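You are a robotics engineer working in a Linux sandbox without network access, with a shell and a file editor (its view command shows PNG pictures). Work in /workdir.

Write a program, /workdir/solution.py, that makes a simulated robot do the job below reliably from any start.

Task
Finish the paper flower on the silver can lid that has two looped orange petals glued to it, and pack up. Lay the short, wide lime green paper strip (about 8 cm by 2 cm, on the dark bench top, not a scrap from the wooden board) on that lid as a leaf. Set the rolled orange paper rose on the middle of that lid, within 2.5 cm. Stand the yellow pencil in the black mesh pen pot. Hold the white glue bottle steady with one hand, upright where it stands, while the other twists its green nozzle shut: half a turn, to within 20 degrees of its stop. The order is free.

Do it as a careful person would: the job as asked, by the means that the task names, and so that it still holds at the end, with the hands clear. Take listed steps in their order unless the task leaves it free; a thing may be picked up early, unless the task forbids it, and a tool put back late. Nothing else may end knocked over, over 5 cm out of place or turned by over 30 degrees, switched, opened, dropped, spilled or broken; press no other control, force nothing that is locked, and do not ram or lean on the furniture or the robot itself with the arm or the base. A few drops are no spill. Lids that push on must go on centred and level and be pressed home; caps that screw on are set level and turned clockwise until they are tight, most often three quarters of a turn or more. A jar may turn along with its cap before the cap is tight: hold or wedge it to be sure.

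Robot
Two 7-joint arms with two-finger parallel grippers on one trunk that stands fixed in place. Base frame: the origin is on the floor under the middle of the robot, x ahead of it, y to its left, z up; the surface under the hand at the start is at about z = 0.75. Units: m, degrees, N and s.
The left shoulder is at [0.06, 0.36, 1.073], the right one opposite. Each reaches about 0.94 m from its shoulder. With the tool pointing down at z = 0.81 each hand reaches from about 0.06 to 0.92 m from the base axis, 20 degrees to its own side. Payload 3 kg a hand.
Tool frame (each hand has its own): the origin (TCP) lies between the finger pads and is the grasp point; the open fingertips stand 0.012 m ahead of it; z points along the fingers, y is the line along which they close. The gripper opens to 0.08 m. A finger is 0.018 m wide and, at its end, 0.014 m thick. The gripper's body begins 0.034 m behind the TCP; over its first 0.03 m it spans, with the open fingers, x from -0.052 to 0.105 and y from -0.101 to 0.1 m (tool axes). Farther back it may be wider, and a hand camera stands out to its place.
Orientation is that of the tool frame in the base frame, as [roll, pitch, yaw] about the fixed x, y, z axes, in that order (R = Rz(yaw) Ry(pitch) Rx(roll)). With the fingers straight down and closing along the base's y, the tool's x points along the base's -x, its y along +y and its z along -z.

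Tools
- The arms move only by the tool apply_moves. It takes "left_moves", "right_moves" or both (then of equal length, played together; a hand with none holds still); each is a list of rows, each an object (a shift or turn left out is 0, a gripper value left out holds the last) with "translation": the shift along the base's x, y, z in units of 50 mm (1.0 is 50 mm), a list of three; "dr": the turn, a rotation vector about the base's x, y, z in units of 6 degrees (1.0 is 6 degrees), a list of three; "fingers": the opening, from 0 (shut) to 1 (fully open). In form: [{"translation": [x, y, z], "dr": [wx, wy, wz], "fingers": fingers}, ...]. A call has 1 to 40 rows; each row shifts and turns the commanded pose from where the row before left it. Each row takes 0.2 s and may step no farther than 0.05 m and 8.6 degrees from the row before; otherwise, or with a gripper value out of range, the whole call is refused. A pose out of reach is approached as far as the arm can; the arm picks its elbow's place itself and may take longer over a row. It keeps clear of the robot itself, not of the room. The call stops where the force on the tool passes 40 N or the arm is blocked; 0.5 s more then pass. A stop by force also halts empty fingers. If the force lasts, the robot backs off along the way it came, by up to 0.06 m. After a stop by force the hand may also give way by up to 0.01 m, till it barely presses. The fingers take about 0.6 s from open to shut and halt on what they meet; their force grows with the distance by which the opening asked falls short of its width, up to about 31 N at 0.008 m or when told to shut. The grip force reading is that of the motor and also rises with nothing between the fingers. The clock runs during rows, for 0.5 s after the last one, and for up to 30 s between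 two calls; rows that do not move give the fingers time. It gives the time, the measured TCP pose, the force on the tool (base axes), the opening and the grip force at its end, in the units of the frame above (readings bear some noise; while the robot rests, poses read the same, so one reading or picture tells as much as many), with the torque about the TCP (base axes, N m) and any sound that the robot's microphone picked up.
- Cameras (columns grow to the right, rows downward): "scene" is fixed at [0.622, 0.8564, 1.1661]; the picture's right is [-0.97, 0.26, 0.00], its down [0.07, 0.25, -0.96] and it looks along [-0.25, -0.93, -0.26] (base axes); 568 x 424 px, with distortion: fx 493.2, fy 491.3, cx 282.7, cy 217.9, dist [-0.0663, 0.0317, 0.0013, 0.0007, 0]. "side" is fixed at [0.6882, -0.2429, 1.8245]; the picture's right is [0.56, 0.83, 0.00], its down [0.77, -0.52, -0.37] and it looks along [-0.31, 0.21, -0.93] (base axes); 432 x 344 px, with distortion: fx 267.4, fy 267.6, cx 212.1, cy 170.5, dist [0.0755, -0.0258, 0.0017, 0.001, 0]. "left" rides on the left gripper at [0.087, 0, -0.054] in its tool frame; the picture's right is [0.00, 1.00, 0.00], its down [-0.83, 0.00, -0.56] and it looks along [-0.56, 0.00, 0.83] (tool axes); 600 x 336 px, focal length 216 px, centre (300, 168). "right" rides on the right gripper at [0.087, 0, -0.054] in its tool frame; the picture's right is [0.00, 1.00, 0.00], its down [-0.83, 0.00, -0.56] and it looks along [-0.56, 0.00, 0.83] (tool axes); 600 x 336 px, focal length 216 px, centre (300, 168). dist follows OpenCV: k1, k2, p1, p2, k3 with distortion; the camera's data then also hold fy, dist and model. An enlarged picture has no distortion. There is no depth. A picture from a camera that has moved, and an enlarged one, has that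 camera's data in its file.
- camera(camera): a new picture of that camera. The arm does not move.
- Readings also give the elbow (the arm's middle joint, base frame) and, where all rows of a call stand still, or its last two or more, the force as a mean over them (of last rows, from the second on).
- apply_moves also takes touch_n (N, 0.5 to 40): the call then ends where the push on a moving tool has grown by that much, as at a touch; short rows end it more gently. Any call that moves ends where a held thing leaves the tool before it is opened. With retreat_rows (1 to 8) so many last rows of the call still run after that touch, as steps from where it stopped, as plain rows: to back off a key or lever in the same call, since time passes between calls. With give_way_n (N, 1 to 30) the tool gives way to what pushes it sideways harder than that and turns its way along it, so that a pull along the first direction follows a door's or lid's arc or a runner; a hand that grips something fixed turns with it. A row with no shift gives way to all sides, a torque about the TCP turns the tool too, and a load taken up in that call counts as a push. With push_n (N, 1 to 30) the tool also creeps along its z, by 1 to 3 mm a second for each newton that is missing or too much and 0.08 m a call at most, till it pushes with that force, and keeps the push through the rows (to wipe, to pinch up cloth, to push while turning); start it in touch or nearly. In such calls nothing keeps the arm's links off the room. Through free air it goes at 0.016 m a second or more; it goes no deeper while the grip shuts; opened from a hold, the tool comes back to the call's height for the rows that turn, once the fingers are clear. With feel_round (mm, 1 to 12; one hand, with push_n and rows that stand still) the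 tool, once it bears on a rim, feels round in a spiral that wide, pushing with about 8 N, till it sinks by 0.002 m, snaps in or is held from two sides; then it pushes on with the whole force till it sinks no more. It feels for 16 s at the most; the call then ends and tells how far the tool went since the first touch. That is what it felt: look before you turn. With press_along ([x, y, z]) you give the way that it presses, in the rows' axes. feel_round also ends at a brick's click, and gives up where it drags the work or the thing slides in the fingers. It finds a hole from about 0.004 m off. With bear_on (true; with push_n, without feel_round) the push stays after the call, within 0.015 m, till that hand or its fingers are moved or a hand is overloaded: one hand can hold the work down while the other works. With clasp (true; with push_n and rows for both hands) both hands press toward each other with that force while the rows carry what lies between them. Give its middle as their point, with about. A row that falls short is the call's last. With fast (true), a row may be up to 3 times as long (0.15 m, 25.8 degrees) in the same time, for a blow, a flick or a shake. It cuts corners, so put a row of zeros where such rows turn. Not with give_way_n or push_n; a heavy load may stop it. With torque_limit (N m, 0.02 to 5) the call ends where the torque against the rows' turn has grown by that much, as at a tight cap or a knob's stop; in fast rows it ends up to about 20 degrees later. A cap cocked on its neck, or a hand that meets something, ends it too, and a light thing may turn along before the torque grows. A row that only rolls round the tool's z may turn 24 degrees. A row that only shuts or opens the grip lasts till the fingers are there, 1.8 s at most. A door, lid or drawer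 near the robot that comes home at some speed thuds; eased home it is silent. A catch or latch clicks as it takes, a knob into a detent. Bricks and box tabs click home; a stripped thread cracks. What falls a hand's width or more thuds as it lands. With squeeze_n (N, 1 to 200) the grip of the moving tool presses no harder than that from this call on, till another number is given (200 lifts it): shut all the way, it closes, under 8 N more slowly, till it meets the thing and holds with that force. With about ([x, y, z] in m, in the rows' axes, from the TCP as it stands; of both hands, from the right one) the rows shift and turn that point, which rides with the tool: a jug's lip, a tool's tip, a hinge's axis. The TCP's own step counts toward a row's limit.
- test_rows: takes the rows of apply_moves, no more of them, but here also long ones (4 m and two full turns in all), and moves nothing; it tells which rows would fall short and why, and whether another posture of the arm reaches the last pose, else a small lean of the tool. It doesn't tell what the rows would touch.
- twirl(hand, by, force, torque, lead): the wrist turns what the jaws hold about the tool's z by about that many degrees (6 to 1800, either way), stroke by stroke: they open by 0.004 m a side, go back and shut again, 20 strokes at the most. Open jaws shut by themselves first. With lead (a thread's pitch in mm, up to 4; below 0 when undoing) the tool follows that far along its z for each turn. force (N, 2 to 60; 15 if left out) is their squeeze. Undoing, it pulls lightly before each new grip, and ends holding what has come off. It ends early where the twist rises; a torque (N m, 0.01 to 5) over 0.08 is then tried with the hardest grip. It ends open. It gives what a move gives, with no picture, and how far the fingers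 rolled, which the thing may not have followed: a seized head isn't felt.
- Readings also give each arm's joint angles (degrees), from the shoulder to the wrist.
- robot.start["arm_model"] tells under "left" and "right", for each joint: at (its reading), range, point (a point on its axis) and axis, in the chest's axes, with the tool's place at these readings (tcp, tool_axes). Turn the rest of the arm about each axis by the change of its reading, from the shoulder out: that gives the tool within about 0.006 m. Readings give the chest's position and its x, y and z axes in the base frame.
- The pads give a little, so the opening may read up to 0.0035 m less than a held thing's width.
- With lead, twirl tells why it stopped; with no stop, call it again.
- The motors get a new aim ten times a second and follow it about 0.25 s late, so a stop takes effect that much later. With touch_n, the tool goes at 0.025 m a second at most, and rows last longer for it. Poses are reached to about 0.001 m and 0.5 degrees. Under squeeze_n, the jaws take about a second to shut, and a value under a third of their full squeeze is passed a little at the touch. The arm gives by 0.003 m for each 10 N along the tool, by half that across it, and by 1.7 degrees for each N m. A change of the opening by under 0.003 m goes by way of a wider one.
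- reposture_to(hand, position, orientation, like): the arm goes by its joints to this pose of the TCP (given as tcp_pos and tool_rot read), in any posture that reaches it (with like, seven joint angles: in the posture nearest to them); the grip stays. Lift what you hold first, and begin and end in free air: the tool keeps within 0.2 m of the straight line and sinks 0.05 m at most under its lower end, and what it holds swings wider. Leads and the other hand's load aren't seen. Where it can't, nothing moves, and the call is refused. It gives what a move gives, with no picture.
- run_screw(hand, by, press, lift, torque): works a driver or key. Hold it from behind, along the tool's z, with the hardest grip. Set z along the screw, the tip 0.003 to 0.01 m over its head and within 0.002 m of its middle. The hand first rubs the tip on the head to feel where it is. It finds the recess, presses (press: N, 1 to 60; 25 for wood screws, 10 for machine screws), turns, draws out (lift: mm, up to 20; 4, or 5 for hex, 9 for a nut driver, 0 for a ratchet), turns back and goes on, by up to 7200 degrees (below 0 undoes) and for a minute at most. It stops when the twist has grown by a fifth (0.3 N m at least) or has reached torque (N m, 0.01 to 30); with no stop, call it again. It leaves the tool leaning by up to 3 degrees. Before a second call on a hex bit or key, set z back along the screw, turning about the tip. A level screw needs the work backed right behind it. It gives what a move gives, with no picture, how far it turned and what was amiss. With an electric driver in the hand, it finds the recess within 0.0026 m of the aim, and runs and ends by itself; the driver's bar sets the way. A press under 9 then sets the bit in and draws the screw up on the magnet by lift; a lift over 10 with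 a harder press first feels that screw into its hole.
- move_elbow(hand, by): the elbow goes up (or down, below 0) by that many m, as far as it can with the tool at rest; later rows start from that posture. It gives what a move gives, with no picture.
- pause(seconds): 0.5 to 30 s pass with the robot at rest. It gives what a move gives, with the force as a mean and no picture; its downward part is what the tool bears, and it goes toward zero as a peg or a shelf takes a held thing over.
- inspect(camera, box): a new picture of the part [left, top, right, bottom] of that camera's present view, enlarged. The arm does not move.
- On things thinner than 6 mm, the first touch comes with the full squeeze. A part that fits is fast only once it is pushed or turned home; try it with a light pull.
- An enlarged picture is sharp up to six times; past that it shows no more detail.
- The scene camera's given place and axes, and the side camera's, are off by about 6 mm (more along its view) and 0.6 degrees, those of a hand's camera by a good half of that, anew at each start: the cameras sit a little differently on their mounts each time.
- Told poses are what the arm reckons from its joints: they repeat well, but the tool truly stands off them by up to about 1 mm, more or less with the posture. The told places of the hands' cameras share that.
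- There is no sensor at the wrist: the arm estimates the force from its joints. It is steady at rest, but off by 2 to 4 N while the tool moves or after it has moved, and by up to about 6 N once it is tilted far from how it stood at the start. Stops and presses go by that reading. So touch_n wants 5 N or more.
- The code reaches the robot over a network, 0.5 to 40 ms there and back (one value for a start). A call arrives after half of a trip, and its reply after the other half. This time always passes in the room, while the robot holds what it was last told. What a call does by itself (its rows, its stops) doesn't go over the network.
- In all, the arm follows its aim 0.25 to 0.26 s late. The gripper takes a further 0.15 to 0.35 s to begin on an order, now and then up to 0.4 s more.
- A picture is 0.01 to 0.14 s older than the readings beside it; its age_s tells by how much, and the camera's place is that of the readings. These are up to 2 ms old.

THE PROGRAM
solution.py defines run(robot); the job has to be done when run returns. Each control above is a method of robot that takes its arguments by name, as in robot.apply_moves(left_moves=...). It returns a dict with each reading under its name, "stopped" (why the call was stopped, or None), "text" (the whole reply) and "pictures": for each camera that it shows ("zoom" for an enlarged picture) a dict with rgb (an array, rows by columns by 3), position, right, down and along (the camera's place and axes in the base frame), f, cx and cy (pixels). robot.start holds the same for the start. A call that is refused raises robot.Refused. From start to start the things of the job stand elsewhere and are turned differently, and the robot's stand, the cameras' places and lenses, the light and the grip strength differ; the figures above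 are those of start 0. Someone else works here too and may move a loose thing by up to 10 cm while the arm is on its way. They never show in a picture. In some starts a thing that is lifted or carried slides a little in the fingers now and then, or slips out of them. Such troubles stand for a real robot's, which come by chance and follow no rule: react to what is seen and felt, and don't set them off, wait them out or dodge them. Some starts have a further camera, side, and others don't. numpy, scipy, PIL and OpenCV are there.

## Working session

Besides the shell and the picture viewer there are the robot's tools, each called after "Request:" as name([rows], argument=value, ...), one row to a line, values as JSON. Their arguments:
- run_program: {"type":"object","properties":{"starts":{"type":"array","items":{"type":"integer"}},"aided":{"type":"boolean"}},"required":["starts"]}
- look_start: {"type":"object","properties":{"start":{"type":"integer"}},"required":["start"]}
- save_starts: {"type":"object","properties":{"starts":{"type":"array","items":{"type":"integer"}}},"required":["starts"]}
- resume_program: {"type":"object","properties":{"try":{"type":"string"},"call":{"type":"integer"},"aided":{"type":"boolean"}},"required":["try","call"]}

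Start 0 reads:
time: 0.0
left_tcp_pos: [0.3324, 0.0492, 1.1543]
left_tool_rot: [180.0, 0.0, -180.0]
left_wrist_force: [0.0, 0.0, 0.0]
left_torque: [0.0, 0.0, 0.0]
left_finger_gap: 0.08
left_grip_force: 0.1
left_joint angles: [38.3, -26.7, 8.9, 133.0, 4.2, 73.4, 45.0]
left_elbow: [-0.0019, 0.393, 1.3919]
right_tcp_pos: [0.4722, -0.3874, 1.1648]
right_tool_rot: [180.0, 0.0, 179.9]
right_wrist_force: [0.0, 0.0, 0.0]
right_torque: [0.0, 0.0, 0.0]
right_finger_gap: 0.08
right_grip_force: 0.0
right_joint angles: [-1.2, -26.5, -2.1, 131.6, -1.0, 74.8, -2.8]
right_elbow: [-0.007, -0.362, 1.3929]
chest position: [-0.0001, -0.0001, 1.073]
chest axes: [[1.0, -0.0002, 0.0], [0.0002, 1.0, 0.0], [0.0, 0.0, 1.0]]
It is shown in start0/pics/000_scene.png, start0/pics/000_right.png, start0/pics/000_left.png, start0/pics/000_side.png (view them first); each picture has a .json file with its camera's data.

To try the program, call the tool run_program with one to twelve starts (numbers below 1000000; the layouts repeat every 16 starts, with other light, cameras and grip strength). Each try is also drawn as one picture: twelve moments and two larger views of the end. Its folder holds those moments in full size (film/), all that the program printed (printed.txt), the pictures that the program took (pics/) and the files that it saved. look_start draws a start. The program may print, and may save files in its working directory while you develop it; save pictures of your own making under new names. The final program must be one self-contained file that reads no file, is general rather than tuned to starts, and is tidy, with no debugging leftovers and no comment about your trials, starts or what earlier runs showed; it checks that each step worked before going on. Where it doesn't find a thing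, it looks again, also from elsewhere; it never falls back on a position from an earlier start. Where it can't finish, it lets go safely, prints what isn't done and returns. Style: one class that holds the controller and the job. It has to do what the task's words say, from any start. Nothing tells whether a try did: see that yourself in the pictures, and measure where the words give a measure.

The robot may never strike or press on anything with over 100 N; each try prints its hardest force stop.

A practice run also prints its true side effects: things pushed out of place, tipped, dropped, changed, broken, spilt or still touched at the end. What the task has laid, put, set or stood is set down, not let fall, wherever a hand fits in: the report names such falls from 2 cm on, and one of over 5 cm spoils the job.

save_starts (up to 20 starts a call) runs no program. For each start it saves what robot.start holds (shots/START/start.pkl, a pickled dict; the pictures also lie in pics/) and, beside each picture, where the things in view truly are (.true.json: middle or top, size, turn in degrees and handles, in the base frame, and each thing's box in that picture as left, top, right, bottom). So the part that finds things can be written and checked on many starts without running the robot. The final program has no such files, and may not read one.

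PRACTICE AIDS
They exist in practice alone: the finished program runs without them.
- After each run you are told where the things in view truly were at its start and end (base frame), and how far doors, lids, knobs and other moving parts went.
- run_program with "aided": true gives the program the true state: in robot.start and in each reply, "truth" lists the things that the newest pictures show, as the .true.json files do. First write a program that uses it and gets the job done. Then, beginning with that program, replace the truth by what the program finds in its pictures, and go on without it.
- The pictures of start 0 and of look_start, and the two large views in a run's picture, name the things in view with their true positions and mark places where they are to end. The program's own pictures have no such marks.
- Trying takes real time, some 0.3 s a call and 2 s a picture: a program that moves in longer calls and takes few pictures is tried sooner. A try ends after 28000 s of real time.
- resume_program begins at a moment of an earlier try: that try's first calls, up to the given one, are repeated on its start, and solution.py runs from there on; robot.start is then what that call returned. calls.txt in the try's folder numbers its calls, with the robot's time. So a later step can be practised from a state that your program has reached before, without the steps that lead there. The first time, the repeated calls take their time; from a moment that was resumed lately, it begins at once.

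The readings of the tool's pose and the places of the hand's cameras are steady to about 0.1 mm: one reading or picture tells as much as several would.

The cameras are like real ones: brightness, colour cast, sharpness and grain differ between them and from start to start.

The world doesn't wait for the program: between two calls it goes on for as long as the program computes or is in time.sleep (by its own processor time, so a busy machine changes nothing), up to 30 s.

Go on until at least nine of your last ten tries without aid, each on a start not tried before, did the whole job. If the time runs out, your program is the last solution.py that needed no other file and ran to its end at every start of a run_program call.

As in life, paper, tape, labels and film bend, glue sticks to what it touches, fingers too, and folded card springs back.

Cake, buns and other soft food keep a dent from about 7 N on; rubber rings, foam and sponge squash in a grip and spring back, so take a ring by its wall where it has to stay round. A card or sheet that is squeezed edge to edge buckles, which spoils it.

```bash
cd /workdir; ls -laR . | head -50; cat start0/pics/*.json; nproc; free -g; python3 -V; python3 -c "import cv2, numpy, scipy; print(cv2.__version__, numpy.__version__, scipy.__version__)"; pip list 2>/dev/null
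```

```text
.:
total 16
drwxr-xr-x  4 agent agent 4096 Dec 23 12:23 .
drwxr-xr-x 22 root  root  4096 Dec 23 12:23 ..
drwxr-xr-x  2 agent agent 4096 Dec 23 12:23 pics
drwxr-xr-x  3 agent agent 4096 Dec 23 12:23 start0

./pics:
total 8
drwxr-xr-x 2 agent agent 4096 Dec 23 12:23 .
drwxr-xr-x 4 agent agent 4096 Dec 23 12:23 ..

./start0:
total 12
drwxr-xr-x 3 agent agent 4096 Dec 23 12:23 .
drwxr-xr-x 4 agent agent 4096 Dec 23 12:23 ..
drwxr-xr-x 2 agent agent 4096 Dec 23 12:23 pics

./start0/pics:
total 1228
drwxr-xr-x 2 agent agent   4096 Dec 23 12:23 .
drwxr-xr-x 3 agent agent   4096 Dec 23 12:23 ..
-rw-r--r-- 1 agent agent    197 Jan  1  1970 000_left.json
-rw-r--r-- 1 agent agent 299333 Jan  1  1970 000_left.png
-rw-r--r-- 1 agent agent    193 Jan  1  1970 000_right.json
-rw-r--r-- 1 agent agent 332058 Jan  1  1970 000_right.png
-rw-r--r-- 1 agent agent    273 Jan  1  1970 000_scene.json
-rw-r--r-- 1 agent agent 330666 Jan  1  1970 000_scene.png
-rw-r--r-- 1 agent agent    275 Jan  1  1970 000_side.json
-rw-r--r-- 1 agent agent 258181 Jan  1  1970 000_side.png
{"position": [0.2458, 0.0483, 1.2087], "right": [-0.0002, 1.0, -0.0004], "down": [0.8272, 0.0004, 0.5618], "along": [0.5618, -0.0002, -0.8272], "f": 215.8, "cx": 300.0, "cy": 168.0, "age_s": 0.015}{"position": [0.3862, -0.3873, 1.2184], "right": [0.0008, 1.0, -0.001], "down": [0.8274, 0.0, 0.5616], "along": [0.5616, -0.0013, -0.8274], "f": 215.8, "cx": 300.0, "cy": 168.0, "age_s": 0.032}{"position": [0.622, 0.8564, 1.1661], "right": [-0.966, 0.2585, 0.0], "down": [0.0678, 0.2535, -0.965], "along": [-0.2495, -0.9322, -0.2624], "f": 493.2, "cx": 282.7, "cy": 217.9, "fy": 491.3, "dist": [-0.0663, 0.0317, 0.0013, 0.0007, 0], "model": "radial", "age_s": 0.105}{"position": [0.6882, -0.2429, 1.8245], "right": [0.5599, 0.8286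, 0.0], "down": [0.7701, -0.5204, -0.3691], "along": [-0.3058, 0.2066, -0.9294], "f": 267.4, "cx": 212.1, "cy": 170.5, "fy": 267.6, "dist": [0.0755, -0.0258, 0.0017, 0.001, 0], "model": "radial", "age_s": 0.124}2
               total        used        free      shared  buff/cache   available
Mem:               3           0           3           0           0           3
Swap:              0           0           0
Python 3.13.15
4.12.0 2.3.5 1.16.1
```

View /workdir/start0/pics/000_scene.png

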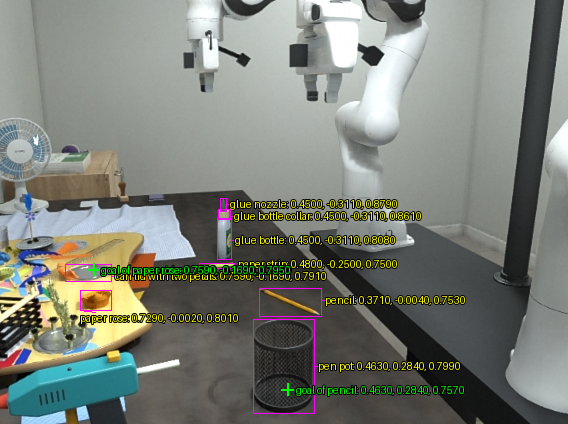

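View /workdir/start0/pics/000_right.png

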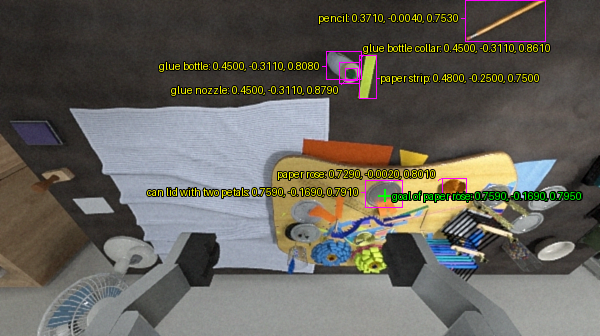

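View /workdir/start0/pics/000_left.png

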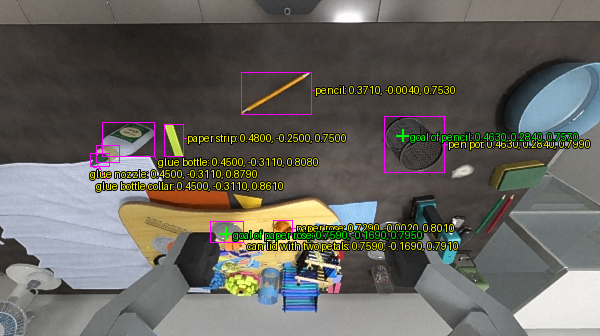

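View /workdir/start0/pics/000_side.png

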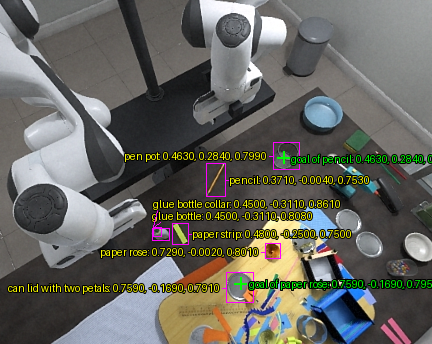

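Request:
save_starts(starts=[0,1,2,3,4,5,6,7,8,9,10,11,12,13,14,15])

```text
shots/0: start.pkl, pics/000_scene.true.json, pics/000_right.true.json, pics/000_left.true.json, pics/000_side.true.json
shots/1: start.pkl, pics/000_scene.true.json, pics/000_right.true.json, pics/000_left.true.json, pics/000_side.true.json
shots/2: start.pkl, pics/000_scene.true.json, pics/000_right.true.json, pics/000_left.true.json, pics/000_side.true.json
shots/3: start.pkl, pics/000_scene.true.json, pics/000_right.true.json, pics/000_left.true.json, pics/000_side.true.json
shots/4: start.pkl, pics/000_scene.true.json, pics/000_right.true.json, pics/000_left.true.json, pics/000_side.true.json
shots/5: start.pkl, pics/000_scene.true.json, pics/000_right.true.json, pics/000_left.true.json, pics/000_side.true.json
shots/6: start.pkl, pics/000_scene.true.json, pics/000_right.true.json, pics/000_left.true.json, pics/000_side.true.json
shots/7: start.pkl, pics/000_scene.true.json, pics/000_right.true.json, pics/000_left.true.json, pics/000_side.true.json
shots/8: start.pkl, pics/000_scene.true.json, pics/000_right.true.json, pics/000_left.true.json, pics/000_side.true.json
shots/9: start.pkl, pics/000_scene.true.json, pics/000_right.true.json, pics/000_left.true.json, pics/000_side.true.json
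shots/10: start.pkl, pics/000_scene.true.json, pics/000_right.true.json, pics/000_left.true.json, pics/000_side.true.json
shots/11: start.pkl, pics/000_scene.true.json, pics/000_right.true.json, pics/000_left.true.json, pics/000_side.true.json
shots/12: start.pkl, pics/000_scene.true.json, pics/000_right.true.json, pics/000_left.true.json, pics/000_side.true.json
shots/13: start.pkl, pics/000_scene.true.json, pics/000_right.true.json, pics/000_left.true.json, pics/000_side.true.json
shots/14: start.pkl, pics/000_scene.true.json, pics/000_right.true.json, pics/000_left.true.json, pics/000_side.true.json
shots/15: start.pkl, pics/000_scene.true.json, pics/000_right.true.json, pics/000_left.true.json, pics/000_side.true.json
```

```bash
cd /workdir; ls shots/0 shots/0/pics; cat shots/0/pics/000_side.true.json; echo; python3 -c "
import pickle, numpy as np
d=pickle.load(open('shots/0/start.pkl','rb'))
for k,v in d.items():
    if k=='pictures':
        for c,p in v.items(): print(c,{a:(b if a!='rgb' else b.shape) for a,b in p.items()})
    else: print(k, v)
"
```

```text
shots/0:
pics
start.pkl

shots/0/pics:
000_left.json
000_left.png
000_left.true.json
000_right.json
000_right.png
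000_right.true.json
000_scene.json
000_scene.png
000_scene.true.json
000_side.json
000_side.png
000_side.true.json
{"time_s": 0.0, "things": [{"name": "paper strip", "centre": [0.48, -0.25, 0.75], "corners": [[0.522, -0.242, 0.75], [0.439, -0.239, 0.75], [0.438, -0.259, 0.75], [0.521, -0.261, 0.75]], "top_z": 0.75, "own_corners": [[0.439, -0.239, 0.75], [0.438, -0.259, 0.75], [0.521, -0.261, 0.75], [0.522, -0.242, 0.75]], "lies_open": 1.0, "box": [172, 223, 188, 244]}, {"name": "can lid with two petals", "centre": [0.759, -0.169, 0.791], "size": [0.093, 0.093, 0.002], "yaw": -90.0, "tilt": 0, "foot_top_z": [0.79, 0.792], "box": [226, 272, 253, 302]}, {"name": "paper rose", "centre": [0.729, -0.002, 0.801], "size": [0.053, 0.054, 0.023], "yaw": -21.0, "tilt": 0, "foot_top_z": [0.79, 0.813], "box": [265, 243, 280, 258]}, {"name": "pencil", "centre": [0.371, -0.004, 0.753], "size": [0.17, 0.007, 0.006], "yaw": -61.0, "tilt": 0, "foot_top_z": [0.75, 0.756], "box": [206, 163, 225, 196]}, {"name": "pen pot", "centre": [0.463, 0.284, 0.799], "size": [0.08, 0.08, 0.098], "yaw": 138.0, "tilt": 0, "foot_top_z": [0.75, 0.848], "box": [273, 142, 299, 169]}, {"name": "glue bottle", "centre": [0.45, -0.311, 0.808], "size": [0.054, 0.028, 0.116], "yaw": -116.0, "tilt": 0, "foot_top_z": [0.75, 0.866], "box": [152, 228, 169, 240]}, {"name": "glue nozzle", "centre": [0.45, -0.311, 0.879], "handles": [[0.45, -0.311, 0.878]], "moves": "turns", "axis": [0.0, 0.0, 1.0], "pivot": [0.45, -0.311, 0.87], "now": 180.0, "shut_open": [0.0, 180.0]}, {"name": "glue bottle collar", "centre": [0.45, -0.311, 0.861], "size": [0.028, 0.028, 0.017], "yaw": -116.0, "tilt": 0, "foot_top_z": [0.852, 0.869], "box": [153, 227, 161, 236]}]}
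stopped None
text time: 0.0
left_tcp_pos: [0.3324, 0.0492, 1.1543]
left_tool_rot: [180.0, 0.0, -180.0]
left_wrist_force: [0.0, 0.0, 0.0]
left_torque: [0.0, 0.0, 0.0]
left_finger_gap: 0.08
left_grip_force: 0.1
left_joint angles: [38.3, -26.7, 8.9, 133.0, 4.2, 73.4, 45.0]
left_elbow: [-0.0019, 0.393, 1.3919]
right_tcp_pos: [0.4722, -0.3874, 1.1648]
right_tool_rot: [180.0, 0.0, 179.9]
right_wrist_force: [0.0, 0.0, 0.0]
right_torque: [0.0, 0.0, 0.0]
right_finger_gap: 0.08
right_grip_force: 0.0
right_joint angles: [-1.2, -26.5, -2.1, 131.6, -1.0, 74.8, -2.8]
right_elbow: [-0.007, -0.362, 1.3929]
chest position: [-0.0001, -0.0001, 1.073]
chest axes: [[1.0, -0.0002, 0.0], [0.0002, 1.0, 0.0], [0.0, 0.0, 1.0]]
time 0.0
left_tcp_pos [0.3324, 0.0492, 1.1543]
left_tool_rot [180.0, 0.0, -180.0]
left_wrist_force [0.0, 0.0, 0.0]
left_torque [0.0, 0.0, 0.0]
left_finger_gap 0.08
left_grip_force 0.1
left_joint angles [38.3, -26.7, 8.9, 133.0, 4.2, 73.4, 45.0]
left_elbow [-0.0019, 0.393, 1.3919]
right_tcp_pos [0.4722, -0.3874, 1.1648]
right_tool_rot [180.0, 0.0, 179.9]
right_wrist_force [0.0, 0.0, 0.0]
right_torque [0.0, 0.0, 0.0]
right_finger_gap 0.08
right_grip_force 0.0
right_joint angles [-1.2, -26.5, -2.1, 131.6, -1.0, 74.8, -2.8]
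right_elbow [-0.007, -0.362, 1.3929]
chest position [-0.0001, -0.0001, 1.073]
chest axes [[1.0, -0.0002, 0.0], [0.0002, 1.0, 0.0], [0.0, 0.0, 1.0]]
scene {'position': array([0.622 , 0.8564, 1.1661]), 'right': array([-0.966 ,  0.2585,  0.    ]), 'down': array([ 0.0678,  0.2535, -0.965 ]), 'along': array([-0.2495, -0.9322, -0.2624]), 'f': 493.2, 'cx': 282.7, 'cy': 217.9, 'fy': 491.3, 'dist': array([-0.0663,  0.0317,  0.0013,  0.0007,  0.    ]), 'model': 'radial', 'age_s': 0.105, 'rgb': (424, 568, 3)}
right {'position': array([ 0.3862, -0.3873,  1.2184]), 'right': array([ 8.e-04,  1.e+00, -1.e-03]), 'down': array([0.8274, 0.    , 0.5616]), 'along': array([ 0.5616, -0.0013, -0.8274]), 'f': 215.8, 'cx': 300.0, 'cy': 168.0, 'age_s': 0.032, 'rgb': (336, 600, 3)}
left {'position': array([0.2458, 0.0483, 1.2087]), 'right': array([-2.e-04,  1.e+00, -4.e-04]), 'down': array([8.272e-01, 4.000e-04, 5.618e-01]), 'along': array([ 5.618e-01, -2.000e-04, -8.272e-01]), 'f': 215.8, 'cx': 300.0, 'cy': 168.0, 'age_s': 0.015, 'rgb': (336, 600, 3)}
side {'position': array([ 0.6882, -0.2429,  1.8245]), 'right': array([0.5599, 0.8286, 0.    ]), 'down': array([ 0.7701, -0.5204, -0.3691]), 'along': array([-0.3058,  0.2066, -0.9294]), 'f': 267.4, 'cx': 212.1, 'cy': 170.5, 'fy': 267.6, 'dist': array([ 0.0755, -0.0258,  0.0017,  0.001 ,  0.    ]), 'model': 'radial', 'age_s': 0.124, 'rgb': (344, 432, 3)}
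arm_model {'left': {'at': [38.25, -26.69, 8.92, 133.01, 4.16, 73.44, 45.05], 'range': [[-164.0, 164.0], [-99.0, 99.0], [-164.0, 164.0], [6.0, 174.0], [-164.0, 164.0], [-33.0, 179.0], [-209.0, 119.0]], 'point': [[0.06, 0.36, 0.0], [0.06, 0.36, 0.0], [-0.0514, 0.4479, 0.2823], [-0.0022, 0.3927, 0.3189], [0.2702, 0.1114, 0.2883], [0.2702, 0.1114, 0.2883], [0.3324, 0.0492, 0.1813]], 'axis': [[0.0, 0.0, -1.0], [0.6191, 0.7853, 0.0], [0.3527, -0.278, -0.8935], [0.7204, 0.6901, 0.0696], [-0.6773, 0.6783, 0.2851], [0.7077, 0.7066, 0.0001], [0.0, -0.0001, 1.0]], 'slides': [False, False, False, False, False, False, False], 'tcp': [0.3324, 0.0492, 0.0813], 'tool_axes': [[-1.0, 0.0, 0.0], [0.0, 1.0, 0.0001], [0.0, 0.0001, -1.0]]}, 'right': {'at': [-1.21, -26.46, -2.12, 131.64, -1.01, 74.82, -2.8], 'range': [[-164.0, 164.0], [-99.0, 99.0], [-164.0, 164.0], [6.0, 174.0], [-164.0, 164.0], [-33.0, 179.0], [-209.0, 119.0]], 'point': [[0.06, -0.36, 0.0], [0.06, -0.36, 0.0], [-0.0808, -0.357, 0.2829], [-0.0071, -0.3616, 0.3196], [0.3846, -0.3826, 0.2986], [0.3846, -0.3826, 0.2986], [0.4724, -0.387, 0.1916]], 'axis': [[0.0, 0.0, 1.0], [0.0212, 0.9998, 0.0], [-0.4455, 0.0094, 0.8952], [0.0543, 0.9984, 0.0165], [0.9639, -0.0481, -0.262], [0.0497, 0.9988, -0.0004], [-0.0003, -0.0004, -1.0]], 'slides': [False, False, False, False, False, False, False], 'tcp': [0.4724, -0.3871, 0.0916], 'tool_axes': [[-1.0, 0.0009, 0.0003], [0.0009, 1.0, -0.0004], [-0.0003, -0.0004, -1.0]]}}
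```

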